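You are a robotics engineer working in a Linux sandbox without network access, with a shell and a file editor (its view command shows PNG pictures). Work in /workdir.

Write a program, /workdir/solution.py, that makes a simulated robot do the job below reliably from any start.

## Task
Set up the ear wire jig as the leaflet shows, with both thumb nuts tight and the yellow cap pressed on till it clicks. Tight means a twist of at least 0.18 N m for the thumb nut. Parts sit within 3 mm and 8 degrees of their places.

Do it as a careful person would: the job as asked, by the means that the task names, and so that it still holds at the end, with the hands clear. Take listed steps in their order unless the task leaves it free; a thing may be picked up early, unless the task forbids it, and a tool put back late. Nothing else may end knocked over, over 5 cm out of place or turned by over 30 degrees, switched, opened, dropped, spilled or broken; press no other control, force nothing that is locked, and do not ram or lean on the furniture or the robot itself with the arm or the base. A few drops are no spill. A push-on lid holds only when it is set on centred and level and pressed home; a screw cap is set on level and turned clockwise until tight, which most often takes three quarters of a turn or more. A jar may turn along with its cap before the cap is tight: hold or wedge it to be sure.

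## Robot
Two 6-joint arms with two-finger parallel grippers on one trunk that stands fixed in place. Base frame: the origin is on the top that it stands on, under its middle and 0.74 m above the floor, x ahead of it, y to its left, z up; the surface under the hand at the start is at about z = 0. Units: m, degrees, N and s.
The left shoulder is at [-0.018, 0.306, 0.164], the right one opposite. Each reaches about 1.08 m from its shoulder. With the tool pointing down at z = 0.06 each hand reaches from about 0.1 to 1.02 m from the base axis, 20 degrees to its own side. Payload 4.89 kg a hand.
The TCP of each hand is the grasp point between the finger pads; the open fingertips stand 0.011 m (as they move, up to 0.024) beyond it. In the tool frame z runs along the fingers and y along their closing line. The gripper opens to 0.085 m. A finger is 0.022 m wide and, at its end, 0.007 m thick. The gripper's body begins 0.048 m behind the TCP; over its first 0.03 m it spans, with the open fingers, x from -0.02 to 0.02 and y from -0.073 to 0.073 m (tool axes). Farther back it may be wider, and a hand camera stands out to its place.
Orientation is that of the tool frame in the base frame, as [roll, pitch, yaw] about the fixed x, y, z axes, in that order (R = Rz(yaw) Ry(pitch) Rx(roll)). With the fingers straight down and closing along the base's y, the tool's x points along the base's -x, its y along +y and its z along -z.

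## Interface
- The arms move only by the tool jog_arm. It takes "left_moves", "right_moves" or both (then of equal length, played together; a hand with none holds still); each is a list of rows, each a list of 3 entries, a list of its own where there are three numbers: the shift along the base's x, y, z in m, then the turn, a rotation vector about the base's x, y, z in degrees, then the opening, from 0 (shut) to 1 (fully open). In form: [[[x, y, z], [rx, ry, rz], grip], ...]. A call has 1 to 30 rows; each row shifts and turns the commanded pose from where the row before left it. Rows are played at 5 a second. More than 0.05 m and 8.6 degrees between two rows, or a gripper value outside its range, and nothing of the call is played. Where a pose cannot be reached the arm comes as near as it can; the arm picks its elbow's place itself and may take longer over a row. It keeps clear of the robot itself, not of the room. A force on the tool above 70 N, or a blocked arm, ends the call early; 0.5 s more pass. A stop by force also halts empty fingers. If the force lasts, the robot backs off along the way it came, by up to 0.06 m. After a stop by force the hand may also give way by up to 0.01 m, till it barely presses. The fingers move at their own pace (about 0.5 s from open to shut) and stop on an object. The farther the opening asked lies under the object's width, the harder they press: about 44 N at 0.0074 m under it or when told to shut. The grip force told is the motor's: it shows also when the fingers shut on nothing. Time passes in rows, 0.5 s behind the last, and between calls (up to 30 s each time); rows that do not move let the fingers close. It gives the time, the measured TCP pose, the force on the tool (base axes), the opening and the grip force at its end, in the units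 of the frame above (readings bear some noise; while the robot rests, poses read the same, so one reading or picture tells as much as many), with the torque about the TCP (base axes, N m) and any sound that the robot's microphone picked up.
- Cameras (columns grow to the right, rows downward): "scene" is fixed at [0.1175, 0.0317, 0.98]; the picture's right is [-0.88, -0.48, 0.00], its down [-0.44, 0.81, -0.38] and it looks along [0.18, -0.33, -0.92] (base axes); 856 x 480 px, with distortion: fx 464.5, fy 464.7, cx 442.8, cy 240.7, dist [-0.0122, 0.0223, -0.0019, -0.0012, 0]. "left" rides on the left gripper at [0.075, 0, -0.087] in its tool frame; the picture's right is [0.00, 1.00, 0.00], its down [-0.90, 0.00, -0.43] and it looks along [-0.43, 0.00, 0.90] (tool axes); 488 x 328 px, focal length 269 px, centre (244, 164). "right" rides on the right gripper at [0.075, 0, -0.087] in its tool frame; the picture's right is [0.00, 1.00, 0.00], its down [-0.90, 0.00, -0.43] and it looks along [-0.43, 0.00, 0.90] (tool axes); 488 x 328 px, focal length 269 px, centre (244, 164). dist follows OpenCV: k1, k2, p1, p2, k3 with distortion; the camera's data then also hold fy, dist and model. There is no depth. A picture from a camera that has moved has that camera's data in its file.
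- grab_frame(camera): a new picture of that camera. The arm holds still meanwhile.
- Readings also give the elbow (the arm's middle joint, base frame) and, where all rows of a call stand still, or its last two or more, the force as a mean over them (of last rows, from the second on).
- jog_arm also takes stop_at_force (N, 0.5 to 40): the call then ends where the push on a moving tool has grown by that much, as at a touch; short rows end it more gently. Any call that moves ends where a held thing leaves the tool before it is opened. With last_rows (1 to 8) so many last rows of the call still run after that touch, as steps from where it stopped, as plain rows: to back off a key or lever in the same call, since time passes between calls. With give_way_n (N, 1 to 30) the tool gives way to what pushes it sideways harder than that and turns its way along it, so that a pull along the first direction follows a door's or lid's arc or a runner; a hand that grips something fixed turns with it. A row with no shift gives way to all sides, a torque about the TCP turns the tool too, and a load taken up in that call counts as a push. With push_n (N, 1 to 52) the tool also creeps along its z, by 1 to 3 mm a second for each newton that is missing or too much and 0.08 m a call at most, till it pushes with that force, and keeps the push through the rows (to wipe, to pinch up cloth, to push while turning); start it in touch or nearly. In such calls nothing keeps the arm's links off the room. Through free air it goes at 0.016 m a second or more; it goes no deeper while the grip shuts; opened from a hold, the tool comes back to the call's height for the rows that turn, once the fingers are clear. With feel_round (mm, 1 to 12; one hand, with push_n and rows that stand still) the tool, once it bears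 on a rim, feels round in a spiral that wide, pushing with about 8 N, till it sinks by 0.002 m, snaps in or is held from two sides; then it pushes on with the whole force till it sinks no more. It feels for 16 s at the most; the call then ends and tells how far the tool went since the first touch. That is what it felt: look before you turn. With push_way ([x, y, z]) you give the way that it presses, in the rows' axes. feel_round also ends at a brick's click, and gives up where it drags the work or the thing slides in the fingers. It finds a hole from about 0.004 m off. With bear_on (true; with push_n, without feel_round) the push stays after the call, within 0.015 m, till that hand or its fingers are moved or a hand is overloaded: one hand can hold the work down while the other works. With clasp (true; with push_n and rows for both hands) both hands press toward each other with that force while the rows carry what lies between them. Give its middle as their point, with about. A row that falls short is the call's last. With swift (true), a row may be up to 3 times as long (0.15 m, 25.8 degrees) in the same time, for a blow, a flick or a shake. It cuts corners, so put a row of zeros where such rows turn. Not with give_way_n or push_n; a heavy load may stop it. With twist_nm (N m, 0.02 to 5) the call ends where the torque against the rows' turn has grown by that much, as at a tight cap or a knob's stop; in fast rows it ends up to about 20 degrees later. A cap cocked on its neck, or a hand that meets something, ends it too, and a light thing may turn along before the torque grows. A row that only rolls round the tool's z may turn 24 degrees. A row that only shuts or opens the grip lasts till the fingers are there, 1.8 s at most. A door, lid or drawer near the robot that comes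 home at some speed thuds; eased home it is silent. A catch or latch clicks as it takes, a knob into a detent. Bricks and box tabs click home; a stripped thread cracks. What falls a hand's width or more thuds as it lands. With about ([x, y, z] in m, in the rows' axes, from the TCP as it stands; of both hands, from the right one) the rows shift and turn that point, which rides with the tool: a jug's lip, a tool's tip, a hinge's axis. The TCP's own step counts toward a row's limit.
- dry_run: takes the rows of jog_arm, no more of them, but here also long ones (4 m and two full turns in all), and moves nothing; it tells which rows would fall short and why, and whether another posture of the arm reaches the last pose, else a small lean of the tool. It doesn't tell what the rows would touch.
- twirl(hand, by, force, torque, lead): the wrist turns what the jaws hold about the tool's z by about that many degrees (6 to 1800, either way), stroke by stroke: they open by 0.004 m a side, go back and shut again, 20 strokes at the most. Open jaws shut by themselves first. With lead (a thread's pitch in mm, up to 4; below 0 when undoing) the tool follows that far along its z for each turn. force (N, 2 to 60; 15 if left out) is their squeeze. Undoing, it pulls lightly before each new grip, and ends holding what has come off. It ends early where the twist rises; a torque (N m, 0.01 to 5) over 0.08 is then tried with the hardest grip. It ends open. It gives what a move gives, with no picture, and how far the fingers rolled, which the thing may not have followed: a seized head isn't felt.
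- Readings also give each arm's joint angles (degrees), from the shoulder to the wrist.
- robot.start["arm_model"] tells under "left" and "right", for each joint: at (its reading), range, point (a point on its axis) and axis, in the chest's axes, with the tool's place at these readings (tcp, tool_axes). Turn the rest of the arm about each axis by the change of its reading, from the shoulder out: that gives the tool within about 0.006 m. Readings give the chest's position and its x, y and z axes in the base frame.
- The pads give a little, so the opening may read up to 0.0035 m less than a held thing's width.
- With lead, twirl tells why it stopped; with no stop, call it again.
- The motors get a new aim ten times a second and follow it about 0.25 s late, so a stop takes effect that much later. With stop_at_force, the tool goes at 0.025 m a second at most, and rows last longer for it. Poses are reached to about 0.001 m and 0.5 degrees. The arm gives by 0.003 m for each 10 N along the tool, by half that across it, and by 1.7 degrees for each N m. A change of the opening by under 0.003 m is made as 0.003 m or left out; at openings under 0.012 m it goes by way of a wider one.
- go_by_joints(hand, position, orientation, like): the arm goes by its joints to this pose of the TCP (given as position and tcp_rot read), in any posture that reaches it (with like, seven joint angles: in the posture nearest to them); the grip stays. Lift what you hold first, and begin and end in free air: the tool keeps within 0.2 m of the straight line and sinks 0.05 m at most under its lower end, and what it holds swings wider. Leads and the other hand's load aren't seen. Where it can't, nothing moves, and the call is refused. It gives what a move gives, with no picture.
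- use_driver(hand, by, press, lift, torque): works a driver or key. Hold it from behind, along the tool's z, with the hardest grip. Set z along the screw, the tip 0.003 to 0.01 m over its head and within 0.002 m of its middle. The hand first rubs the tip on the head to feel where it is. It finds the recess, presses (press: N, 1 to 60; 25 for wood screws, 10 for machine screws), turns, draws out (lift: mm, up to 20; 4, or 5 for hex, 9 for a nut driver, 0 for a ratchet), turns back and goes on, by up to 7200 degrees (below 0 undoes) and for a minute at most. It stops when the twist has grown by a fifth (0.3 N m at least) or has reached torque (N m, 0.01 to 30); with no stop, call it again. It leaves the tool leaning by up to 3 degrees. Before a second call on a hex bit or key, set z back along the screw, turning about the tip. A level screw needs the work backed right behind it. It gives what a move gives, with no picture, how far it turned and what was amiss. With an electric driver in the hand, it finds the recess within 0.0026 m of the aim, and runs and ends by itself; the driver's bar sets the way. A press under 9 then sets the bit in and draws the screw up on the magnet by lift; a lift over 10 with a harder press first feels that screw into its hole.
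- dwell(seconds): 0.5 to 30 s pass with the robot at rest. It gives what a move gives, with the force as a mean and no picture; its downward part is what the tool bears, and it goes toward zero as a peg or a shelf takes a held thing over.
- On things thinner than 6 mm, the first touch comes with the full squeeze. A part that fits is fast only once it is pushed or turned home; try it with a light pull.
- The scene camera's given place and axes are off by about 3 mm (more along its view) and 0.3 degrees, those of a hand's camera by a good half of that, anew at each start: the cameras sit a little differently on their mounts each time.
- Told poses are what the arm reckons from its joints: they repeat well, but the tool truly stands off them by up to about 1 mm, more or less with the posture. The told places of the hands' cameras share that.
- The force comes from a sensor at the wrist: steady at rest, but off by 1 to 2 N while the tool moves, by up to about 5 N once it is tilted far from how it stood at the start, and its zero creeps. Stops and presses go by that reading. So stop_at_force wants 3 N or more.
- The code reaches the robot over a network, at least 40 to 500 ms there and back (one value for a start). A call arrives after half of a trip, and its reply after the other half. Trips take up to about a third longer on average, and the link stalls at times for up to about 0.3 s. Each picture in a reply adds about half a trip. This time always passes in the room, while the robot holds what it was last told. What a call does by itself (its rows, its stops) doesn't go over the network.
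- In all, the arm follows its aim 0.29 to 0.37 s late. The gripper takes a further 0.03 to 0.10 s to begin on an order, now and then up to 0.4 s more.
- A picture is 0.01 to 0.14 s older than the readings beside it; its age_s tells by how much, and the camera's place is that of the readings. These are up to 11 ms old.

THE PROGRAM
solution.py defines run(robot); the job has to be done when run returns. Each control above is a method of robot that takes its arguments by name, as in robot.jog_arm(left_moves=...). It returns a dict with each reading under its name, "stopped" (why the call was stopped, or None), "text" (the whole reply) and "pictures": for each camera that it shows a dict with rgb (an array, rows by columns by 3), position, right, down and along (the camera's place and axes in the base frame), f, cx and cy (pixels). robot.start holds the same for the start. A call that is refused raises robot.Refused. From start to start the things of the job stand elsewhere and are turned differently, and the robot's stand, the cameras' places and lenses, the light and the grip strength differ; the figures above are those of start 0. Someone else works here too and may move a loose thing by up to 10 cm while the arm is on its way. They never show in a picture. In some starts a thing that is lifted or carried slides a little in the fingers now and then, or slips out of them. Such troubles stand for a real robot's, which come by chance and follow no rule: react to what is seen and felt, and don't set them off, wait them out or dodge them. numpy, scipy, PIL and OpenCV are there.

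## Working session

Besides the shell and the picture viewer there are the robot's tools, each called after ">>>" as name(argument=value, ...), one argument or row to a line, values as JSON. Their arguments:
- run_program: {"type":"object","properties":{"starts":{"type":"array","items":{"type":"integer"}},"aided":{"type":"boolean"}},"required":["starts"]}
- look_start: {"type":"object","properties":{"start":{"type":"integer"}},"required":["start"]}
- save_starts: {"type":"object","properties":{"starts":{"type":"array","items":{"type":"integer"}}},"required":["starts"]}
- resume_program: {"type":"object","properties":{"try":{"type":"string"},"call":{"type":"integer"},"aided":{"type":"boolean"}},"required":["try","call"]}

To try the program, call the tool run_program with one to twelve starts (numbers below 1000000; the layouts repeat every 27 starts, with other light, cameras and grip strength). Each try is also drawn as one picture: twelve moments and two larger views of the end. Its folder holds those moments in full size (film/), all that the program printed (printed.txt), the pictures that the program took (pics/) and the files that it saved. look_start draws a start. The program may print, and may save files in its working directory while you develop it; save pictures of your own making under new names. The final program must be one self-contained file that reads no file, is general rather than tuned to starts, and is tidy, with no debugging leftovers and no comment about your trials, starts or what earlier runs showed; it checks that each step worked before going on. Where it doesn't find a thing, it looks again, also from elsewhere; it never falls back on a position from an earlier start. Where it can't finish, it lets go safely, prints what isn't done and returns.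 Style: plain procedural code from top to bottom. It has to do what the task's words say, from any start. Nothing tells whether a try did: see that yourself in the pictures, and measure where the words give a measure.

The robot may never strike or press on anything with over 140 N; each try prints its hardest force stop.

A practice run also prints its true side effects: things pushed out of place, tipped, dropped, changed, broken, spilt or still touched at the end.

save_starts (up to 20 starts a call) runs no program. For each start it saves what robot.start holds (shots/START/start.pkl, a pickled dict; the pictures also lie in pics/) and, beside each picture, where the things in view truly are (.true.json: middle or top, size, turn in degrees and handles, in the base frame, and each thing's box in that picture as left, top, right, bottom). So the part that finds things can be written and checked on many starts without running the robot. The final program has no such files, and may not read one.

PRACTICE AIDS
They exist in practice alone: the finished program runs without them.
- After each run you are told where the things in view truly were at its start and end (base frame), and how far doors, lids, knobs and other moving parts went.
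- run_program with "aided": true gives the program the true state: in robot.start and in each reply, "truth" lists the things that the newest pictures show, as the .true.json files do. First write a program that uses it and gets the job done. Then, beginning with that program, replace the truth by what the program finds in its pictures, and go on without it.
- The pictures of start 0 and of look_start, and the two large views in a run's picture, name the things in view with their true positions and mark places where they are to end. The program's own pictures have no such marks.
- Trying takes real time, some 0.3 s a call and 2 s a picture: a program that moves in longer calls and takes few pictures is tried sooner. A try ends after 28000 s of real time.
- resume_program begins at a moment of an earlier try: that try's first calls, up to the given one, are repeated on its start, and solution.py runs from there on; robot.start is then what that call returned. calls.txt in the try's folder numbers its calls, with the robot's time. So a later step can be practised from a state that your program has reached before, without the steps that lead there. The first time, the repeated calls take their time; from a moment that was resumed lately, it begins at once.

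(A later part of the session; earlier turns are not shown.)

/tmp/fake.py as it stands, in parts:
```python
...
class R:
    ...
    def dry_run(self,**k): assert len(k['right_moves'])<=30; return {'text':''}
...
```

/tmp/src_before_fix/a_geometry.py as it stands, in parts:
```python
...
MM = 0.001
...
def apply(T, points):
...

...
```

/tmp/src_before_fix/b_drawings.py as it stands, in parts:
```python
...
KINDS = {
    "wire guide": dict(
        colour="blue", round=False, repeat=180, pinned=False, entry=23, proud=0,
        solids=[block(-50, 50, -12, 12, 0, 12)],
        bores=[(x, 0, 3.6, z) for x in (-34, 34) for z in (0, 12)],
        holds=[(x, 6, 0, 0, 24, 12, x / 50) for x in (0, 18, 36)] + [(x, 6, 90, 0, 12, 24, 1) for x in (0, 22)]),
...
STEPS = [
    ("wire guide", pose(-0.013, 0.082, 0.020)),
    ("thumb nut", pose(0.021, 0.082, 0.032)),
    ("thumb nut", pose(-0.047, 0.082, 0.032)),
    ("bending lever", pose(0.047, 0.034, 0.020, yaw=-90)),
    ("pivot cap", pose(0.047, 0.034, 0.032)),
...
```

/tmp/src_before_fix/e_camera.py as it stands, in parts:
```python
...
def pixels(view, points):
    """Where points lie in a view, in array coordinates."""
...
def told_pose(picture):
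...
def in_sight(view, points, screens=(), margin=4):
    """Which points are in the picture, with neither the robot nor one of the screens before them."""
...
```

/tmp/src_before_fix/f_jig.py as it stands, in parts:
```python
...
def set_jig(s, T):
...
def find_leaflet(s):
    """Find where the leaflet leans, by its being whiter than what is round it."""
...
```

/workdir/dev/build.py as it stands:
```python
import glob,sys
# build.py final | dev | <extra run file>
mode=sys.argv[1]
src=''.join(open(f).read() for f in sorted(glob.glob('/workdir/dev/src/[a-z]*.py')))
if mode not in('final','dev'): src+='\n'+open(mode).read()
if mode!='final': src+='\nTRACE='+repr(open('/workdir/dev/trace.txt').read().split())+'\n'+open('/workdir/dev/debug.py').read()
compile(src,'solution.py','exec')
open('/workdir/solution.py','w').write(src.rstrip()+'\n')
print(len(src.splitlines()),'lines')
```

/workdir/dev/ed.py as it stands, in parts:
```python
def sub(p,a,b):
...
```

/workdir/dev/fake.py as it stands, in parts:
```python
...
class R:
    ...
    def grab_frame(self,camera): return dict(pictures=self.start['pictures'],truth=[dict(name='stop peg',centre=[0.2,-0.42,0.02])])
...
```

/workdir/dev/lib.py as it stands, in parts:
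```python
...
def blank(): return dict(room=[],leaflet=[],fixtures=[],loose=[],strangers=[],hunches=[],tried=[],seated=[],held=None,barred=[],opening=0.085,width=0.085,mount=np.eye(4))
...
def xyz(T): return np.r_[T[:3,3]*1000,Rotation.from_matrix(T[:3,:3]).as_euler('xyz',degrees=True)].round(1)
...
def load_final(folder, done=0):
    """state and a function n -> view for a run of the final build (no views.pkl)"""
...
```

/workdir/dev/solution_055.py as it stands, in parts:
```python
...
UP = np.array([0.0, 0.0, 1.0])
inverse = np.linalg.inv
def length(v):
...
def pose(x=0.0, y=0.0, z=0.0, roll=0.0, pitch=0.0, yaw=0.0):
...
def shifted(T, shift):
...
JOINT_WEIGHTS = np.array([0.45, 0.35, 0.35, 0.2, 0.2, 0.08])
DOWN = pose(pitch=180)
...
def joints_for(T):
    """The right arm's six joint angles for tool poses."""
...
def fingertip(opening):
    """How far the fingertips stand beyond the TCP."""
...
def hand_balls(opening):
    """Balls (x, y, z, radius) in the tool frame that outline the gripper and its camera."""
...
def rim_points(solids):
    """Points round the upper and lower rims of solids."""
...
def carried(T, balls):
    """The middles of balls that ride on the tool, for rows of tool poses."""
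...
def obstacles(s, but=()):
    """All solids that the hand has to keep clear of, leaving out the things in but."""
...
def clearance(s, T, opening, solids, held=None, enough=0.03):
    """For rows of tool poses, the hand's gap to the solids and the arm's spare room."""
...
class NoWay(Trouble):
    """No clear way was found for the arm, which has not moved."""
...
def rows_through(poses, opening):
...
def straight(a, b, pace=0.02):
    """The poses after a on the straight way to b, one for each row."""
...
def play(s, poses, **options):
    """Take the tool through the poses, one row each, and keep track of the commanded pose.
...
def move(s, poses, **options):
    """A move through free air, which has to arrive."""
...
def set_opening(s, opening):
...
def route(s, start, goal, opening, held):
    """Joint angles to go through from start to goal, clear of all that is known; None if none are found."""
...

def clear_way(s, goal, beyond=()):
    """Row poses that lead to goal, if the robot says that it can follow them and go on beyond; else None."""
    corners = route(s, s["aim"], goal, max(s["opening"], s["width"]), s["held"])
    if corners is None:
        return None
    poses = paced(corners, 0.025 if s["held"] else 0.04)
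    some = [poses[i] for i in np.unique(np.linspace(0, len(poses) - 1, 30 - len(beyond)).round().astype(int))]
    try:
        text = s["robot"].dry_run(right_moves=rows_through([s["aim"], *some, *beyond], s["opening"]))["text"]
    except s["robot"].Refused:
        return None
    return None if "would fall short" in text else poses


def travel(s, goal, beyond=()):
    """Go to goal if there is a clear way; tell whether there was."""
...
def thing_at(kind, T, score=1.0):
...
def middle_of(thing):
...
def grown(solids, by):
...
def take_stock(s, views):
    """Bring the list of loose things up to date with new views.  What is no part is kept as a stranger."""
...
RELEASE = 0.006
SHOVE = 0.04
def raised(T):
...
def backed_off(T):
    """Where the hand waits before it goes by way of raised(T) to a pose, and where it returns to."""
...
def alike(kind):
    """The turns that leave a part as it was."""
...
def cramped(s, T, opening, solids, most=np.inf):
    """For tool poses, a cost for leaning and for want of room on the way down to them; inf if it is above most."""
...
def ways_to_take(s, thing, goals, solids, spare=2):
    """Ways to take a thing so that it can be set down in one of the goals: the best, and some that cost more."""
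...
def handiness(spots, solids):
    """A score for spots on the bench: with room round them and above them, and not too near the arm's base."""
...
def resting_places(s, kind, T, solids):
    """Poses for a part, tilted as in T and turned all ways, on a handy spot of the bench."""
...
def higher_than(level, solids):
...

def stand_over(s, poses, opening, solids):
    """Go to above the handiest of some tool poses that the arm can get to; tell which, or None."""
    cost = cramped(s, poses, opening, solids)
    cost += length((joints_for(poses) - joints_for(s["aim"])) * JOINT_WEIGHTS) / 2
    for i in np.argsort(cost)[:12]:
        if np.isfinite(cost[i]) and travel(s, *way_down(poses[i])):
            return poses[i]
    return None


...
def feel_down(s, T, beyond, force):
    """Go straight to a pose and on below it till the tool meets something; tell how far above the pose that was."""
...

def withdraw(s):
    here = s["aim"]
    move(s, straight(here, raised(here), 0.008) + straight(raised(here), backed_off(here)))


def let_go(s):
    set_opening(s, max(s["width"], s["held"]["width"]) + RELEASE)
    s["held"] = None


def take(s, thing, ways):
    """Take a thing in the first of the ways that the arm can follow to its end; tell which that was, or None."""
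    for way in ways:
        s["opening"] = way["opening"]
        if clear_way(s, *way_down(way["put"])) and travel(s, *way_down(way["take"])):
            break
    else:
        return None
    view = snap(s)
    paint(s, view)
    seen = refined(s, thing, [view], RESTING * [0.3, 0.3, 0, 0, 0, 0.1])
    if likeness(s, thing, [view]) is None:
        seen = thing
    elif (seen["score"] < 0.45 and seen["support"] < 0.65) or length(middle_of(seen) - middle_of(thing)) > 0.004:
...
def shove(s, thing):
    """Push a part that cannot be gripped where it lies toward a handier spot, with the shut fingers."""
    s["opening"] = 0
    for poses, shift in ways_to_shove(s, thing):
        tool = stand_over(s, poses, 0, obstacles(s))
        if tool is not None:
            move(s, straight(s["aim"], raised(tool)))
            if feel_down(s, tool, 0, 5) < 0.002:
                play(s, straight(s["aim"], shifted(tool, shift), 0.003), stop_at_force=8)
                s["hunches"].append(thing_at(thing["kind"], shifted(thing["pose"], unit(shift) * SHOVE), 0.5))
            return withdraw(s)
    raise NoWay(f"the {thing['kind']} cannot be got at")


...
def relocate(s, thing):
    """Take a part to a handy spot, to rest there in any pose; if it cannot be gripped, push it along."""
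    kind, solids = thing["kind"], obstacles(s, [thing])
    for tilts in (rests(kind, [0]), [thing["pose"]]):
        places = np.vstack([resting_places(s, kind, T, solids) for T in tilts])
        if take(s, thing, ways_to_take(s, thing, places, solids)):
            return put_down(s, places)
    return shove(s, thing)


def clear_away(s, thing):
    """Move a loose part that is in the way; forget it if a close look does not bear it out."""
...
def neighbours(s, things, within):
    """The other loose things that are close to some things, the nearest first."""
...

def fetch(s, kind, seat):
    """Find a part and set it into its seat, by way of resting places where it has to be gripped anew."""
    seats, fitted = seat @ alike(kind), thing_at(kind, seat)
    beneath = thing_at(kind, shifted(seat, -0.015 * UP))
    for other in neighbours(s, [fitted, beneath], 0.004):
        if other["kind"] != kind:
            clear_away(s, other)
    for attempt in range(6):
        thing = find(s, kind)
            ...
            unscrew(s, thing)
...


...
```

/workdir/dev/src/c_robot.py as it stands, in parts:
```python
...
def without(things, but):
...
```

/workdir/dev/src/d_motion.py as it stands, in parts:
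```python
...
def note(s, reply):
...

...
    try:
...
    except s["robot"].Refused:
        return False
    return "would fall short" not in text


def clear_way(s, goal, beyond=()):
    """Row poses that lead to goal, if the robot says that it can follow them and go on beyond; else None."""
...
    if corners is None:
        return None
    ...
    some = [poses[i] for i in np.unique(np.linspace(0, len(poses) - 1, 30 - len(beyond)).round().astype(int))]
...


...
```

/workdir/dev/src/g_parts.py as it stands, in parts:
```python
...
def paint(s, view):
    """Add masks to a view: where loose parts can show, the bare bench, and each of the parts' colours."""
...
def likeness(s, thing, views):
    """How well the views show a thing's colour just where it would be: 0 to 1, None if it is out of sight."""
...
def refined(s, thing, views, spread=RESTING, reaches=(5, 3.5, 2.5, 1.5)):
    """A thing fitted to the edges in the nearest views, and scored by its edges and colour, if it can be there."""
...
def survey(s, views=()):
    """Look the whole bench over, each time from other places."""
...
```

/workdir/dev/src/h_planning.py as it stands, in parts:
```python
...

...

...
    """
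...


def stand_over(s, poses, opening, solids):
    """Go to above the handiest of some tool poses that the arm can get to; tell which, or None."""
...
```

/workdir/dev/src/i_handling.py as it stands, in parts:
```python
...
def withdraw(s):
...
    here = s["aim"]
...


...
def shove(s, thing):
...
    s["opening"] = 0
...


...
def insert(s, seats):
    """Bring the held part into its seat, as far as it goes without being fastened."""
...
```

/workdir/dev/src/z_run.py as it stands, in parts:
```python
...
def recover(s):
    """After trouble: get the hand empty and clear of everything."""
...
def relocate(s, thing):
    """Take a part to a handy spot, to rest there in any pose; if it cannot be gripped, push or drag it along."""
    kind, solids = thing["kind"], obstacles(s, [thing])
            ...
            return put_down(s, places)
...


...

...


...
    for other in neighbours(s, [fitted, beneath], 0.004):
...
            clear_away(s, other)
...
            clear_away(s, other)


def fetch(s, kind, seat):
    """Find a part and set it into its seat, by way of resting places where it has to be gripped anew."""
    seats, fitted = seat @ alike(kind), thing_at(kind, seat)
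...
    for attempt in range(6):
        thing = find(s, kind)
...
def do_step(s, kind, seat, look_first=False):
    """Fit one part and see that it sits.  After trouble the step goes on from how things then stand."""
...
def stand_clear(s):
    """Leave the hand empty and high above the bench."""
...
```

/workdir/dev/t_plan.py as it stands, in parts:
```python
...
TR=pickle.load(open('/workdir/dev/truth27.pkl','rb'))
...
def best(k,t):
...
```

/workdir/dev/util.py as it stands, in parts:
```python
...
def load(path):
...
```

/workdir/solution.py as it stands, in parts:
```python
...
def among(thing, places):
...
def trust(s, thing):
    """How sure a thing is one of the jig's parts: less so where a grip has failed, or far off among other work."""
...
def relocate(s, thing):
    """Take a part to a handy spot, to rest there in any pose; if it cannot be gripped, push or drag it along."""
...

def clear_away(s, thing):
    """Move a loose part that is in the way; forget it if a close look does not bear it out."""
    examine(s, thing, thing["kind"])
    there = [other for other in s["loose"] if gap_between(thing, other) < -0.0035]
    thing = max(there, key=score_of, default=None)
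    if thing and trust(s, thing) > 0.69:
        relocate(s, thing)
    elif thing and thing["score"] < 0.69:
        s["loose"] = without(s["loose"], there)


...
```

```bash
cd /workdir && cat dev/ed.py && diff <(cat dev/src/[a-z]*.py) dev/solution_055.py | head -5; python - <<'E'
exec(open('dev/ed.py').read())
sub('d_','''def clear_way(s, goal, beyond=()):
    """Row poses that lead to goal, if the robot says that it can follow them and go on beyond; else None."""
    corners = route(s, s["aim"], goal, max(s["opening"], s["width"]), s["held"])
''','''def can_follow(s, poses):
    """Whether the robot says that the tool can go through some poses."""
    try:
        text = s["robot"].dry_run(right_moves=rows_through([s["aim"], *poses], s["opening"]))["text"]
    except s["robot"].Refused:
        return False
    return "would fall short" not in text


def clear_way(s, goal, beyond=()):
    """Row poses that lead to goal, if the robot says that it can follow them and go on beyond; else None."""
    # A barred posture that the arm is close to already must not shut it in.
    barred = [q for q in s["barred"] if length((q - joints_for(s["aim"])) * JOINT_WEIGHTS) > 0.08]
    corners = route(dict(s, barred=barred), s["aim"], goal, max(s["opening"], s["width"]), s["held"])
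''')
sub('d_','''    try:
        text = s["robot"].dry_run(right_moves=rows_through([s["aim"], *some, *beyond], s["opening"]))["text"]
    except s["robot"].Refused:
        return None
    return None if "would fall short" in text else poses
''','''    return poses if can_follow(s, [*some, *beyond]) else None
''')
sub('i_','''    here = s["aim"]
    move(s, straight(here, raised(here), 0.008) + straight(raised(here), backed_off(here)))
''','''    """Lift the hand off the work, and draw it back if the arm can fold up that far."""
    here = s["aim"]
    up, back = straight(here, raised(here), 0.008), straight(raised(here), backed_off(here))
    move(s, up + back if can_follow(s, up + back) else up)
''')
sub('h_','''def stand_over(s,''','''def ways_to_tug(s, thing):
    """Ways to pinch a thing's edge from beside it, the most useful first.

    Each is an opening, a pose to come down in with the hand laid low, and the poses on its way in from there
    in which the pads reach over the thing's edge.
    """
    solids, body = obstacles(s, [thing]), rim_points(thing["solids"][:1])
    headings = np.array([pose(*body.mean(0)[:2], yaw=yaw) for yaw in range(0, 360, 5)])
    widths = np.ptp(headings[:, :3, 1] @ body.T, axis=1)
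    merit = handiness(headings[:, :3, 3] + SHOVE * headings[:, :3, 0], higher_than(0, solids)) - widths
    for i, pitch, yaw in itertools.product(np.argsort(-merit)[:24], (60, 45), (0, 180)):
        opening = round(widths[i] + 0.008, 3)
        T = headings[i] @ pose(pitch=pitch) @ pose(z=fingertip(opening), yaw=yaw) @ DOWN
        T = shifted(T, (0.0025 - carried(T[None], hand_balls(opening))[..., 2].min()) * UP)
        way = np.array([shifted(T, out * headings[i, :3, 0]) for out in np.arange(SHOVE, -0.005, -0.0015)])
        hand, arm = clearance(s, way, opening, solids)
        free = np.logical_and.accumulate((hand > 0.0012) & (arm > -0.005))
        over = carried(inverse(way), body)[..., 2].min(1) < fingertip(opening) - 0.003
        if (free & over).any() and np.isfinite(cramped(s, way[:1], opening, obstacles(s))[0]):
            yield opening, way[0], way[free & over]


def stand_over(s,''')
sub('i_','''    """Push a part that cannot be gripped where it lies toward a handier spot, with the shut fingers."""''',
 '''    """Push a part toward a handier spot with the shut fingers; tell whether there was a way to."""''')
sub('i_','''            return withdraw(s)
    raise NoWay(f"the {thing['kind']} cannot be got at")
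''','''            withdraw(s)
            return True
    return False


def tug(s, thing):
    """Pinch a part's edge and drag it out from where no finger gets behind it; tell whether there was a way to."""
    for opening, beside, ends in ways_to_tug(s, thing):
        s["opening"] = opening
        if travel(s, backed_off(beside), [raised(beside), beside, ends[0]]):
            move(s, straight(s["aim"], raised(beside)))
            if feel_down(s, beside, 0, 5) < 0.002:
                end = next((T for T in ends[::-1] if can_follow(s, [T])), ends[0])
                play(s, straight(s["aim"], end, 0.003), stop_at_force=6)
                s["aim"] = s["tool"]
                set_opening(s, 0)
                play(s, straight(s["aim"], beside, 0.003), stop_at_force=8)
                s["hunches"].append(thing_at(thing["kind"], shifted(thing["pose"], (beside - end)[:3, 3]), 0.5))
                set_opening(s, opening + RELEASE)
            withdraw(s)
            return True
    return False
''')
sub('z_','''if it cannot be gripped, push it along."""''','''if it cannot be gripped, push or drag it along."""''')
sub('z_','''    return shove(s, thing)
''','''    if not shove(s, thing) and not tug(s, thing):
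        raise NoWay(f"the {kind} cannot be got at")
''')
sub('z_','''def fetch(s, kind, seat):
    """Find a part and set it into its seat, by way of resting places where it has to be gripped anew."""
    seats, fitted = seat @ alike(kind), thing_at(kind, seat)
    beneath = thing_at(kind, shifted(seat, -0.015 * UP))
    for other in neighbours(s, [fitted, beneath], 0.004):
        if other["kind"] != kind:
            clear_away(s, other)
''','''def can_be_gripped(s, thing, solids):
    return bool(ways_to_take(s, thing, resting_places(s, thing["kind"], thing["pose"], solids), solids, 0))


def make_room(s, fitted):
    """Before a part is fitted, move the loose things that are in its way, and those that it would hem in."""
    beneath = thing_at(fitted["kind"], shifted(fitted["pose"], -0.015 * UP))
    for other in neighbours(s, [fitted, beneath], 0.004):
        if other["kind"] != fitted["kind"]:
            clear_away(s, other)
    for other in neighbours(s, [fitted], 0.04):
        now = obstacles(s, [other])
        later = now + grown(fitted["solids"], 0.002)
        if other["kind"] != fitted["kind"] and not can_be_gripped(s, other, later) and can_be_gripped(s, other, now):
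            clear_away(s, other)


def fetch(s, kind, seat):
    """Find a part and set it into its seat, by way of resting places where it has to be gripped anew."""
    seats, fitted = seat @ alike(kind), thing_at(kind, seat)
    make_room(s, fitted)
''')
E
cat dev/trace.txt; echo " tug shove make_room can_be_gripped" >> dev/trace.txt
sed -i 's/^DONE, UPTO.*/DONE, UPTO = 6, 7/' dev/from_step.py; python dev/build.py dev/from_step.py
cat > /tmp/t.py <<'E'
exec(open('dev/lib.py').read())
s,view,N=load_final('runs/056_start272',6)
V=[view(n) for n in N if n in (745,748,751,765,768)]
take_stock(s,V); print([(t['kind'],xyz(t['pose']),round(t['score'],2)) for t in s['loose']])
t=[t for t in s['loose'] if t['kind']=='small former'][0]; print(middle_of(t), t['pose'][:3,2])
for o,b,e in list(ways_to_tug(s,t))[:8]: print(o,xyz(b),len(e),clearance(s,e[:1],o,obstacles(s,[t])))
E
python /tmp/t.py
```

```text
def sub(p,a,b):
    import glob
    p=glob.glob('/workdir/dev/src/'+p+'*')[0];t=open(p).read();assert t.count(a)==1,(p,a,t.count(a));open(p,'w').write(t.replace(a,b))
def between(p,a,b,new):
    import glob
    p=glob.glob('/workdir/dev/src/'+p+'*')[0];t=open(p).read();i=t.index(a);j=t.index(b,i+1) if b else len(t);open(p,'w').write(t[:i]+new+t[j:])
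find take put_down insert tighten press as_seated recover survey feel_down do_step check_all shove clear_away straighten pull_tight
way_out
2064 lines
[('small former', array([ 139.1, -432. ,   10.7,  176.5,   90. ,   96.2]), np.float64(0.81)), ('thumb nut', array([ 430.9, -570.8,   12.6, -178.4,   90. , -171.9]), np.float64(0.62)), ('stop peg', array([ 229.6, -665.8,    0. ,   -0. ,    0. ,    0. ]), np.float64(0.79)), ('stop peg', array([ 354.5, -711.5,    6.3,    0.9,   90. , -177.1]), np.float64(0.54)), ('stop peg', array([ 266.1, -429.7,    6.3,    6.1,   90. ,    2.7]), np.float64(0.55)), ('stop peg', array([ 137.2, -644.7,    6.3,    2.9,   90. ,   32.6]), np.float64(0.62)), ('nylon roller', array([ 190.4, -167.1,    9.9,  178.5,   90. ,  174.3]), np.float64(0.69)), ('stop peg', array([  54.1, -146.1,    6.4,   -7.3,   90. ,  -71.4]), np.float64(0.61))]
[ 0.1431 -0.455   0.0107] [ 0.1683 -0.9857 -0.0001]
0.029 [ 203.5 -449.8   23.9 -180.   -60.  -175. ] 4 (array([0.0025]), array([-0.0037]))
0.029 [ 199.7 -450.1   27.1 -180.   -45.  -175. ] 4 (array([0.0025]), array([-0.0035]))
0.029 [ 199.7 -450.1   27.1  180.    45.     5. ] 4 (array([0.0025]), array([-0.0035]))
0.028 [ 202.8 -444.5   24.  -180.   -60.  -170. ] 2 (array([0.0025]), array([-0.0045]))
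0.028 [ 199.1 -445.2   27.2 -180.   -45.  -170. ] 2 (array([0.0025]), array([-0.0043]))
0.028 [ 199.1 -445.2   27.2  180.    45.    10. ] 2 (array([0.0025]), array([-0.0043]))
0.031 [ 203.6 -455.    23.9  180.   -60.   180. ] 5 (array([0.0021]), array([-0.0033]))
0.031 [ 199.8 -455.    27.   180.   -45.   180. ] 6 (array([0.0025]), array([-0.0031]))
```

>>> resume_program(
  try="056_start272",
  call=827,
)

```text
start 272: the program ran to its end; ended at 1928 s after 300 calls; force stops 0; side effects: none; picture: runs/059_start272/film.png
truly, at the start (base frame, m): large former middle [0.433, -0.58, 0.017], turned 89.0 degrees; small former middle [0.453, -0.821, 0.017], turned -54.0 degrees; stop peg middle [0.182, -0.683, 0.017], turned 67.0 degrees; stop peg middle [0.204, -0.818, 0.017], turned 86.0 degrees; stop peg middle [0.229, -0.666, 0.017], turned 124.0 degrees; bending lever middle [0.136, -0.258, 0.013], turned 176.0 degrees; nylon roller middle [0.419, -0.418, 0.007], turned -135.0 degrees; thumb nut middle [0.347, -0.406, 0.008], turned 162.0 degrees; pivot cap middle [0.209, -0.614, 0.008], turned 147.0 degrees; ladybird collar middle [0.427, -0.07, 0.006], turned -90.0 degrees; left wing case middle [0.312, -0.067, 0.006], turned -90.0 degrees; ladybird spot middle [0.491, -0.04, 0.007], turned 90.0 degrees; ladybird spot middle [0.491, -0.092, 0.007], turned 90.0 degrees; right wing case middle [0.312, -0.163, 0.006], turned -90.0 degrees; ladybird head middle [0.427, -0.175, 0.006], turned -90.0 degrees; ladybird eye middle [0.491, -0.144, 0.007], turned 90.0 degrees
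truly, at the end (base frame, m): large former middle [0.433, -0.58, 0.017], turned 89.0 degrees; small former middle [0.338, -0.58, 0.023], turned -68.0 degrees; stop peg middle [0.182, -0.683, 0.017], turned 67.0 degrees; stop peg middle [0.204, -0.818, 0.017], turned 86.0 degrees; stop peg middle [0.229, -0.666, 0.017], turned 124.0 degrees; wire guide middle [0.317, -0.498, 0.026], turned -90.0 degrees; bending lever middle [0.378, -0.623, 0.033], turned -90.0 degrees; nylon roller middle [0.378, -0.591, 0.039], turned -156.0 degrees; thumb nut middle [0.283, -0.498, 0.039], turned 130.0 degrees; thumb nut middle [0.351, -0.498, 0.039], turned 161.0 degrees; pivot cap middle [0.377, -0.546, 0.04], turned 73.0 degrees; right wing case middle [0.312, -0.163, 0.006], turned -90.0 degrees; ladybird head middle [0.427, -0.175, 0.006], turned -90.0 degrees; ladybird leg middle [0.444, 0.408, 0.005], turned 0.0 degrees; ladybird leg middle [0.334, 0.408, 0.005], turned 0.0 degrees; left wing case middle [0.312, -0.067, 0.006], turned -90.0 degrees
```

```bash
cd /workdir; grep -n -B14 -A1 "\] tug" runs/059_start272/log.txt | cut -c1-210; cat > dev/probe.py <<'E'
def run(robot):
    s = dict(robot=robot, room=[], leaflet=[], fixtures=[], loose=[], strangers=[], hunches=[], seated=[],
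             barred=[], tried=[], held=None, clicked=False, opening=0, mount=MOUNT, turns=itertools.count(1))
    note(s, robot.dwell(seconds=0.5))
    s["aim"], s["camera"] = s["tool"], inverse(s["tool"]) @ told_pose(robot.grab_frame(camera='right')["pictures"]["right"])
    set_jig(s, JIG); s['leaflet'] = LEAF; s['bench colour'] = BENCHC
    s['seated'] = [thing_at(kind, s['jig'] @ T) for kind, T in STEPS[:10]]
    s['barred'] = [joints_for(shifted(s['tool'], -.0175*s['tool'][:3,2]))]
    recover(s)
    find_leaflet(s)
    survey(s)
    do_step(s, 'stop peg', s['jig'] @ STEPS[10][1], look_first=True)
    stand_clear(s)
E
python - <<'E'
exec(open('dev/lib.py').read())
s,view,N=load_final('runs/056_start280',10)
with open('dev/probe.py','a') as f:
    f.write(f"MOUNT=np.array({s['mount'].tolist()})\nJIG=np.array({s['jig'].tolist()})\nBENCHC=np.float32({s['bench colour'].tolist()})\n")
    f.write("LEAF=["+",".join(f"(np.array({a.tolist()}),np.array({b.tolist()}),{c})" for a,b,c in s['leaflet'])+"]\n")
print(xyz(s['jig']),xyz(s['mount']))
E
python dev/build.py dev/probe.py
```

```text
34-[67 1743s cpu19]   dry  m and 0.0 degrees; no clear posture reaches the last pose from here; it does with the tool turned by [-14.0, 19.0, 18.0] degrees about the base axes)
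35-[68 1743s cpu19]   dry  m and 0.0 degrees; no clear posture reaches the last pose from here; it does with the tool turned by [11.0, 23.0, -15.0] degrees about the base axes)
36-[69 1743s cpu19]   dry 7 m and 0.0 degrees; no clear posture reaches the last pose from here; it does with the tool turned by [21.0, 4.0, -21.0] degrees about the base axes)
37-[71 1753s cpu19]    jog_arm 11  [0.225, -0.448, 0.0667] [-180.0, -59.9, -175.1] F [2.1, 0.9, -1.7] M [-0.07, 0.3, 0.15] w 0.03 0.0  ["right joints allow a turn about the tool's z of: [190.0, -160.0]", 'head 
38-[72 1754s cpu19]    jog_arm 2  [0.2031, -0.4501, 0.0537] [-179.9, -59.9, -175.2] F [2.0, 0.8, -1.2] M [-0.05, 0.21, 0.16] w 0.03 0.1  ["right joints allow a turn about the tool's z of: [190.0, -160.0]", 'hea
39-[73 1757s cpu19]    jog_arm 9 {'stop_at_force': 5} [0.2035, -0.4498, 0.0252] [-179.4, -59.5, -175.6] F [0.8, 0.9, 1.8] M [-0.21, -0.05, 0.15] w 0.03 0.1  ["right joints allow a turn about the tool's z of: [1
40-[73 1757s cpu19] feel_down [[203.2, -449.9, 23.9, -180.0, -60.0, -175.0], 0, 5]  -> 0.0013
41-[74 1757s cpu19]   dry uld fall short: row 1 (row 1: the arm would meet the robot's body; short by 0.006 m and 0.0 degrees; no clear posture reaches the last pose from here)
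42-[75 1757s cpu19]   dry uld fall short: row 1 (row 1: the arm would meet the robot's body; short by 0.004 m and 0.0 degrees; no clear posture reaches the last pose from here)
43-[77 1760s cpu19]    jog_arm 12 {'stop_at_force': 6} [0.1724, -0.4525, 0.0241] [-179.9, -59.8, -175.2] F [1.6, 1.2, -1.4] M [-0.08, 0.22, 0.2] w 0.03 0.1  ["right joints allow a turn about the tool's z of: [3
44-[78 1761s cpu19]    jog_arm 1  [0.1725, -0.4525, 0.0242] [-179.9, -59.8, -175.2] F [2.0, 1.9, -1.2] M [-0.1, 0.29, 0.26] w 0.02 36.9  ["right joints allow a turn about the tool's z of: [30.0, 0.0]", 'head pa
45-[79 1764s cpu19]    jog_arm 11 {'stop_at_force': 8} [0.2015, -0.4498, 0.0242] [-179.2, -60.1, -176.1] F [1.1, 0.6, -1.2] M [-0.05, 0.15, 0.13] w 0.02 36.5 stopped in row 11 (right hand): the force on the too
46-[80 1766s cpu19]    jog_arm 1  [0.2012, -0.4498, 0.0242] [-179.9, -60.0, -175.2] F [-0.5, 0.3, -0.5] M [-0.1, 0.1, 0.04] w 0.0364 0.1  ["right joints allow a turn about the tool's z of: [190.0, -160.0]", 'he
47-[82 1768s cpu19]    jog_arm 6  [0.223, -0.4483, 0.0672] [179.9, -60.2, -174.8] F [1.0, 0.7, -2.1] M [-0.07, 0.26, 0.14] w 0.0368 0.1  ["right joints allow a turn about the tool's z of: [190.0, -160.0]", 'hea
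48:[82 1768s cpu19] tug [{'kind': 'small former', 'pose': [138.8, -432.2, 10.4, 178.1, 90.0, 98.1], 'score': 0.8478, 'support': 0.8227}]  -> True
49-[84 1770s cpu19]    jog_arm 7  [0.2063, -0.4489, 0.0832] [179.9, -34.3, -179.7] F [1.0, 0.7, -1.6] M [-0.07, 0.2, 0.1] w 0.0368 0.1  ["right joints allow a turn about the tool's z of: [200.0, -140.0]", 'head
[ 329.2 -479.2    0.     0.     0.     0. ] [-1.7  1.9  0.8 -0.1 -0.1  0.1]
2066 lines
```

>>> resume_program(
  try="056_start280",
  call=768,
)

```text
start 280: the program ran to its end; ended at 3634 s after 747 calls; force stops 0; side effects: none; picture: runs/060_start280/film.png
truly, at the start (base frame, m): large former middle [0.504, -0.766, 0.017], turned -147.0 degrees; small former middle [0.225, -0.661, 0.017], turned 154.0 degrees; stop peg middle [0.314, -0.847, 0.017], turned -120.0 degrees; stop peg middle [0.138, -0.834, 0.017], turned 121.0 degrees; stop peg middle [0.446, -0.641, 0.017], turned -85.0 degrees; wire guide middle [0.179, -0.489, 0.006], turned 119.0 degrees; bending lever middle [0.459, -0.495, 0.013], turned -102.0 degrees; nylon roller middle [0.487, -0.313, 0.007], turned -110.0 degrees; thumb nut middle [0.368, -0.203, 0.008], turned -138.0 degrees; thumb nut middle [0.332, -0.313, 0.008], turned 162.0 degrees; pivot cap middle [0.276, -0.333, 0.008], turned -1.0 degrees; ladybird head middle [0.427, -0.075, 0.006], turned -90.0 degrees; right wing case middle [0.312, -0.063, 0.006], turned -90.0 degrees; ladybird collar middle [0.426, 0.03, 0.006], turned -90.0 degrees; ladybird eye middle [0.491, -0.044, 0.007], turned 90.0 degrees; left wing case middle [0.312, 0.033, 0.006], turned -90.0 degrees
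truly, at the end (base frame, m): large former middle [0.304, -0.514, 0.023], turned -148.0 degrees; small former middle [0.338, -0.48, 0.023], turned -161.0 degrees; stop peg middle [0.305, -0.446, 0.023], turned 166.0 degrees; stop peg middle [0.304, -0.548, 0.023], turned -133.0 degrees; stop peg middle [0.338, -0.547, 0.023], turned -84.0 degrees; wire guide middle [0.317, -0.398, 0.026], turned 90.0 degrees; bending lever middle [0.377, -0.522, 0.033], turned -90.0 degrees; nylon roller middle [0.378, -0.491, 0.039], turned -140.0 degrees; thumb nut middle [0.283, -0.398, 0.039], turned 152.0 degrees; thumb nut middle [0.351, -0.398, 0.039], turned 160.0 degrees; pivot cap middle [0.377, -0.446, 0.04], turned 29.0 degrees; ladybird leg middle [0.444, 0.508, 0.005], turned 0.0 degrees; ladybird leg middle [0.444, 0.461, 0.005], turned 0.0 degrees; ladybird leg middle [0.334, 0.508, 0.005], turned 0.0 degrees; ladybird leg middle [0.334, 0.461, 0.005], turned 0.0 degrees; ladybird feeler middle [0.456, 0.402, 0.005], turned 0.0 degrees
Trying the stop peg again: no fitting grip on the stop peg was found.
```

```bash
cd /workdir; grep -E "\] (find|take|shove|tug|put_down|survey|clear_away|insert|!!)" runs/060_start280/log.txt | sed -E "s/\[\{'kind.*->/->/; s/'kind': //; s/, 'put'.*//; s/np.float64//g" | cut -c1-170
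```

```text
[40 1920s cpu15] survey []  -> None
[59 1968s cpu18] find ['stop peg']  -> {'stop peg', 'pose': [169.5, -833.9, 6.3, 2.8, 90.0, 123.4], 'score': 0.8168, 'support': 0.8773}
[59 1968s cpu25] take -> None
[59 1968s cpu26] take -> None
[59 1968s cpu27] take -> None
[66 1993s cpu27] shove -> True
[66 1993s cpu27] shove -> True
[85 2031s cpu34] find ['stop peg']  -> {'stop peg', 'pose': [201.1, -803.8, 6.2, 172.9, 90.0, -50.9], 'score': 0.7693, 'support': 0.7514}
[85 2031s cpu42] take -> None
[85 2031s cpu43] take -> None
[85 2031s cpu44] take -> None
[93 2062s cpu44] shove -> True
[93 2062s cpu44] shove -> True
[186 2273s cpu121] find ['stop peg']  -> {'stop peg', 'pose': [178.7, -816.2, 6.2, -2.1, 90.0, 132.9], 'score': 0.7843, 'support': 0.8286}
[186 2273s cpu129] take -> None
[186 2273s cpu130] take -> None
[186 2273s cpu131] take -> None
[209 2308s cpu133] shove -> True
[209 2308s cpu133] shove -> True
[267 2429s cpu157] find ['stop peg']  -> {'stop peg', 'pose': [203.8, -838.7, 6.2, 179.2, 90.0, -63.1], 'score': 0.8329, 'support': 0.8182}
[267 2429s cpu165] take -> None
[267 2429s cpu166] take -> None
[267 2429s cpu167] take -> None
[274 2454s cpu167] shove -> True
[274 2454s cpu167] shove -> True
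[367 2691s cpu260] find ['stop peg']  -> {'stop peg', 'pose': [181.2, -842.4, 6.3, 0.5, 90.0, 122.8], 'score': 0.8554, 'support': 0.8795}
[367 2691s cpu268] take -> None
[379 2718s cpu275] clear_away -> None
[503 3015s cpu405] survey []  -> None
[573 3241s cpu502] find ['stop peg']  -> {'stop peg', 'pose': [181.1, -842.4, 6.3, -173.0, 90.0, -51.0], 'score': 0.8495, 'support': 0.8282}
[573 3241s cpu510] take -> None
[573 3241s cpu511] take -> None
[573 3241s cpu511] take -> None
[581 3272s cpu512] shove -> True
[581 3272s cpu512] shove -> True
[670 3489s cpu606] find ['stop peg']  -> {'stop peg', 'pose': [191.3, -798.2, 6.3, 0.1, 90.0, 165.6], 'score': 0.8408, 'support': 0.7956}
[679 3517s cpu612] take -> {'cost': 10.8792, 'take': [176.8, -788.7, 28.0, 180.0, -30.0, -104.5]
[688 3534s cpu612] put_down ['arr(22, 4, 4)']  -> None
[694 3540s cpu617] find ['stop peg']  -> {'stop peg', 'pose': [426.3, -195.7, 6.5, -0.1, 90.0, -120.3], 'score': 0.817, 'support': 0.7818}
[703 3561s cpu623] take -> {'cost': 8.8184, 'take': [408.7, -226.0, 28.8, 180.0, 20.0, -120.1]
[711 3577s cpu623] put_down ['arr(12, 4, 4)']  -> None
[717 3585s cpu627] find ['stop peg']  -> {'stop peg', 'pose': [418.7, -209.2, 0.2, -0.0, 0.0, -90.0], 'score': 0.8639, 'support': 0.8471}
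[726 3603s cpu629] take -> {'cost': 2.4941, 'take': [422.0, -214.8, 42.2, -180.0, -0.0, 120.0]
[735 3615s cpu629] insert ['arr(24, 4, 4)']  -> None
```

```bash
cd /workdir && nproc; cat dev/close.sh; cat > /tmp/t.py <<'E'
exec(open('dev/lib.py').read())
s,view,N=load_final('runs/056_start280',10)
for p in ([169.5, -833.9, 6.3, 2.8, 90.0, 123.4],[201.1, -803.8, 6.2, 172.9, 90.0, -50.9],[178.7, -816.2, 6.2, -2.1, 90.0, 132.9],[203.8, -838.7, 6.2, 179.2, 90.0, -63.1],[181.2, -842.4, 6.3, 0.5, 90.0, 122.8]):
    t=thing_at('stop peg',pose(*np.array(p[:3])*MM,*p[3:])); s['loose']=[t]
    print(len(w:=list(ways_to_tug(s,t))), [xyz(b) for o,b,e in w[:1]])
s,V,t=pickle.load(open('/tmp/271.pkl','rb'))
for v in V[:12]:
    image=cv2.GaussianBlur(v['image'],(0,0),.6)+2; light=(image/s['bench colour']).mean(2); m=v['f']/v['eye'][2,3]
    a=light/cv2.morphologyEx(light,cv2.MORPH_CLOSE,np.ones((int(.028*m)|1,)*2))
    print([round(likeness(s,t,[dict(v,colours=dict(black=np.uint8(a<th)&v['colours']['black']))]) or 0,2) for th in (.55,.45,.38,.3,.25)],end=' ')
print()
out=[]
for i in range(0,32,2):
    s['loose']=[]; s['hunches']=[]; s['strangers']=[]
    take_stock(s,V[i:i+2]); c=[x for x in s['loose'] if length(middle_of(x)-middle_of(t))<.03]
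    out.append([(round(float(x['score']),2),round(float(length((x['pose']-t['pose'])[:3,3]))*1000)) for x in c])
print(out)
E
python /tmp/t.py | sed 's/np.float64//g'
```

```text
2
cd /workdir; export OMP_NUM_THREADS=1
(python dev/t_close.py /tmp/a.pkl $(seq 0 13) & python dev/t_close.py /tmp/b.pkl $(seq 14 26); wait); python -c "
exec(open('/workdir/dev/lib.py').read())
a,b=pickle.load(open('/tmp/a.pkl','rb')),pickle.load(open('/tmp/b.pkl','rb'));save('/tmp/m.png',grid(a[0]+b[0],3))
for k in a[1]: print(k,np.percentile(a[1][k]+b[1].get(k,[]),[0,10,50,90,100]))"
1 [array([ 218.2, -814. ,   23.9,  180. ,  -60. ,  180. ])]
0 []
0 []
0 []
2 [array([ 119.1, -788. ,   24. ,  180. ,  -60. ,  -35. ])]
[(0.7), (0.69), (0.65), (0.61), (0.55)] [(0.75), (0.88), (0.85), (0.76), (0.69)] [(0.84), (0.81), (0.66), (0.49), (0.38)] [(0.71), (0.81), (0.84), (0.81), (0.76)] [(0.74), (0.87), (0.86), (0.73), (0.47)] [(0.66), (0.71), (0.74), (0.76), (0.5)] [(0.63), (0.6), (0.58), (0.66), (0.64)] [(0.65), (0.75), (0.76), (0.71), (0.64)] [(0.72), (0.81), (0.8), (0.6), (0.39)] [(0.76), (0.82), (0.81), (0.59), (0.38)] [(0.78), (0.8), (0.78), (0.74), (0.68)] [(0.85), (0.9), (0.73), (0.42), (0.34)] 
[[(0.52, 14), (0.71, 0)], [(0.7, 0)], [(0.74, 1), (0.64, 32)], [(0.6, 0)], [(0.74, 1)], [(0.76, 0)], [(0.67, 0)], [], [(0.71, 1)], [(0.67, 0)], [(0.71, 0)], [(0.65, 2)], [(0.68, 1)], [], [(0.73, 1)], [(0.69, 1), (0.51, 18)]]
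```

```bash
cd /workdir && python - <<'E'
exec(open('dev/ed.py').read())
sub('i_','''play(s, straight(s["aim"], beside, 0.003), stop_at_force=8)''','''play(s, straight(s["aim"], shifted(beside, 0.002 * UP), 0.003), stop_at_force=12)''')
E
head -14 dev/t_plan.py | cut -c1-220
```

```text
exec(open('/workdir/dev/lib.py').read())
TR=pickle.load(open('/workdir/dev/truth27.pkl','rb'))
def from_truth(t):
    kind=t['name'];P=part_balls(kind,np.eye(4))[:,:3];c=(P.min(0)+P.max(0))/2
    T=pose(pitch=90 if t['tilt']>45 else 0,yaw=t['yaw']+(90 if kind=='wire guide' else 0))
    T=shifted(T,np.array(t['centre'])-apply(T,c))
    if t['centre'][2]<0.02: T=shifted(T,-part_balls(kind,T)[:,2].min()*UP)
    return thing_at(kind,T)
def best(k,t):
    d=pickle.load(open(f'/workdir/dev/det/det{k}.pkl','rb'));d=d if isinstance(d,dict) else d[0];u=from_truth(t)
    c=[x for x in d['loose'] if x['kind']==t['name'] and min(distance(o,np.array(t['centre'])) for o in x['solids'])<0.006 and abs(angle_between(x['pose'][:3,2],UP)-t['tilt'])<15]
    if k==15 and 'large' in t['name']: return thing_at(t['name'],pose(.348,-.692,.0167,pitch=90))
    return thing_at(t['name'],c[0]['pose']) if c and (t['tilt']>45 or 'lever' in t['name']) else u
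if __name__=='__main__':
```

```bash
cd /workdir && sed -n 15,19p dev/t_plan.py | cut -c1-240; cat > dev/t_room.py <<'E'
import sys; sys.path.insert(0,'/workdir/dev')
from t_plan import *
import t_plan
exec(open('/workdir/dev/src/z_run.py').read(), t_plan.__dict__)
from t_plan import *
moved=[]
def fake(s,o): moved.append((o['kind'],(apply(inverse(s['jig']),middle_of(o))*1000).round().tolist())); s['loose']=without(s['loose'],[o])
t_plan.clear_away=fake
for k in map(int,sys.argv[1:]):
    s=blank(); s.update(TR[k][0]); s.update(seated=[],strangers=[],barred=[],held=None)
    s['loose']=[best(k,t) for t in TR[k][1] if t['name'] in KINDS]
    t0=time.time(); out=[]
    for kind,T in STEPS:
        f=thing_at(kind,s['jig']@T); moved.clear(); make_room(s,f)
        if moved: out.append((kind,list(moved)))
        s['loose']=without(s['loose'],[x for x in s['loose'] if x['kind']==kind][:1]); s['seated'].append(f)
    if out or time.time()-t0>12: print(k,'%.0fs'%(time.time()-t0),out,flush=True)
E
export OMP_NUM_THREADS=1; (python dev/t_room.py $(seq 0 13) & python dev/t_room.py $(seq 14 26); wait)
```

```text
  for k in (map(int,sys.argv[1:]) if sys.argv[1:] else range(27)):
    s,T=TR[k];s['barred']=[];set_jig(s,s['jig']);s['loose']=[best(k,t) for t in T if t['name'] in KINDS];out=[];t0=time.time()
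    for kind,seat in STEPS:
        seat=s['jig']@seat;c=[t for t in s['loose'] if t['kind']==kind]
        if kind in('wire guide','small former'): s['loose']=without(s['loose'],c[:-1]);c=c[-1:]
1 1s [('bending lever', [('stop peg', [11.0, -146.0, 6.0])])]
3 0s [('bending lever', [('large former', [39.0, -137.0, 23.0])])]
4 0s [('bending lever', [('stop peg', [38.0, -145.0, 6.0])])]
```

```bash
cd /workdir && for d in runs/*_start{109,136,163,190,217,244,271}; do [ -f $d/calls.txt ] && echo $d $(tail -1 $d/calls.txt) $(grep -c Trying $d/printed.txt); done; cat > /tmp/t.py <<'E'
exec(open('dev/lib.py').read())
for f in ('runs/056_start271','runs/049_start244','runs/037_start217'):
    s,view,N=load_final(f,3)
    c=np.array([.341,-.475,.006]); V=[]
    for n in N:
        v=view(n)
        if length(v['eye'][:3,3]-c)<.33 and in_sight(v,c[None])[0] and length(pixels(v,c)-v['centre'])<150: paint(s,v); V.append(v)
        if len(V)>24: break
    t=thing_at('stop peg',pose(.3428,-.4526,.006,179.6,90,88.6))
    print(f,[(V[i]['n'],round(float(length(V[i]['eye'][:3,3]-c)),2),round(float(refined(s,t,V[i:i+2])['score']),2)) for i in range(0,len(V)-1,2)])
E
python /tmp/t.py
```

```text
runs/024_start163 1245 3101.4 s jog_arm 0
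runs/037_start217 1043 2873.5 s jog_arm 1
runs/049_start244 904 2146.9 s jog_arm 3
runs/056_start271 1773 4632.3 s jog_arm 2
runs/056_start271 [(15, 0.31, 0.74), (22, 0.32, 0.72), (50, 0.32, 0.71), (286, 0.3, 0.69), (410, 0.19, 0.65), (471, 0.19, 0.66), (477, 0.19, 0.61), (487, 0.26, 0.71), (543, 0.2, 0.66), (549, 0.2, 0.69), (555, 0.2, 0.72), (594, 0.3, 0.72)]
runs/049_start244 [(15, 0.3, 0.75), (22, 0.32, 0.71), (50, 0.32, 0.79), (421, 0.2, 0.67), (429, 0.17, 0.7), (479, 0.29, 0.77), (509, 0.23, 0.73), (518, 0.29, 0.69), (594, 0.23, 0.8), (628, 0.19, 0.76), (635, 0.22, 0.52), (647, 0.19, 0.67)]
runs/037_start217 [(16, 0.31, 0.79), (23, 0.32, 0.74), (52, 0.32, 0.64), (293, 0.3, 0.69), (424, 0.17, 0.64), (514, 0.2, 0.76), (520, 0.19, 0.7), (535, 0.23, 0.71), (555, 0.2, 0.72), (561, 0.2, 0.71), (567, 0.2, 0.71), (600, 0.21, 0.71)]
```

```bash
cd /workdir && python - <<'E'
exec(open('dev/ed.py').read())
sub('z_','''def clear_away(s, thing):
    """Move a loose part that is in the way; forget it if a close look does not bear it out."""
''','''def clear_away(s, thing, least=0.69):
    """Move a loose part that is in the way; forget it if a close look does not make it that sure."""
''')
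sub('z_','''    if thing and trust(s, thing) > 0.69:
        relocate(s, thing)
    elif thing and thing["score"] < 0.69:
''','''    if thing and trust(s, thing) > least:
        relocate(s, thing)
    elif thing and thing["score"] < least:
''')
sub('z_','''def can_be_gripped(s, thing, solids):
    return bool(ways_to_take(s, thing, resting_places(s, thing["kind"], thing["pose"], solids), solids, 0))
''','''def hems_in(s, fitted, thing):
    """Whether a loose thing can be gripped now, but not once a part is fitted."""
    solids = obstacles(s, [thing])
    places = resting_places(s, thing["kind"], thing["pose"], solids)
    now, later = (ways_to_take(s, thing, places, solids + more, 0) for more in ([], grown(fitted["solids"], 0.002)))
    return bool(now and not later)
''')
sub('z_','''        now = obstacles(s, [other])
        later = now + grown(fitted["solids"], 0.002)
        if other["kind"] != fitted["kind"] and not can_be_gripped(s, other, later) and can_be_gripped(s, other, now):
            clear_away(s, other)
''','''        if other["kind"] != fitted["kind"] and among(other, s["tried"]) < 2 and hems_in(s, fitted, other):
            s["tried"].append(middle_of(other))
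            clear_away(s, other, 0.56)
''')
E
python dev/t_room.py 1 3 4 22; sed -i 's/ tug shove make_room can_be_gripped/ tug hems_in/' dev/trace.txt; python dev/build.py final && python dev/names.py; cp solution.py dev/solution_061.py; diff dev/solution_055.py solution.py | grep -c '^[<>]'
```

```text
1989 lines
unused ['run'] long []
109Traceback (most recent call last):
  File "/workdir/dev/t_room.py", line 14, in <module>
    f=thing_at(kind,s['jig']@T); moved.clear(); make_room(s,f)
                                                ~~~~~~~~~^^^^^
  File "<string>", line 70, in make_room
TypeError: fake() takes 2 positional arguments but 3 were given
```

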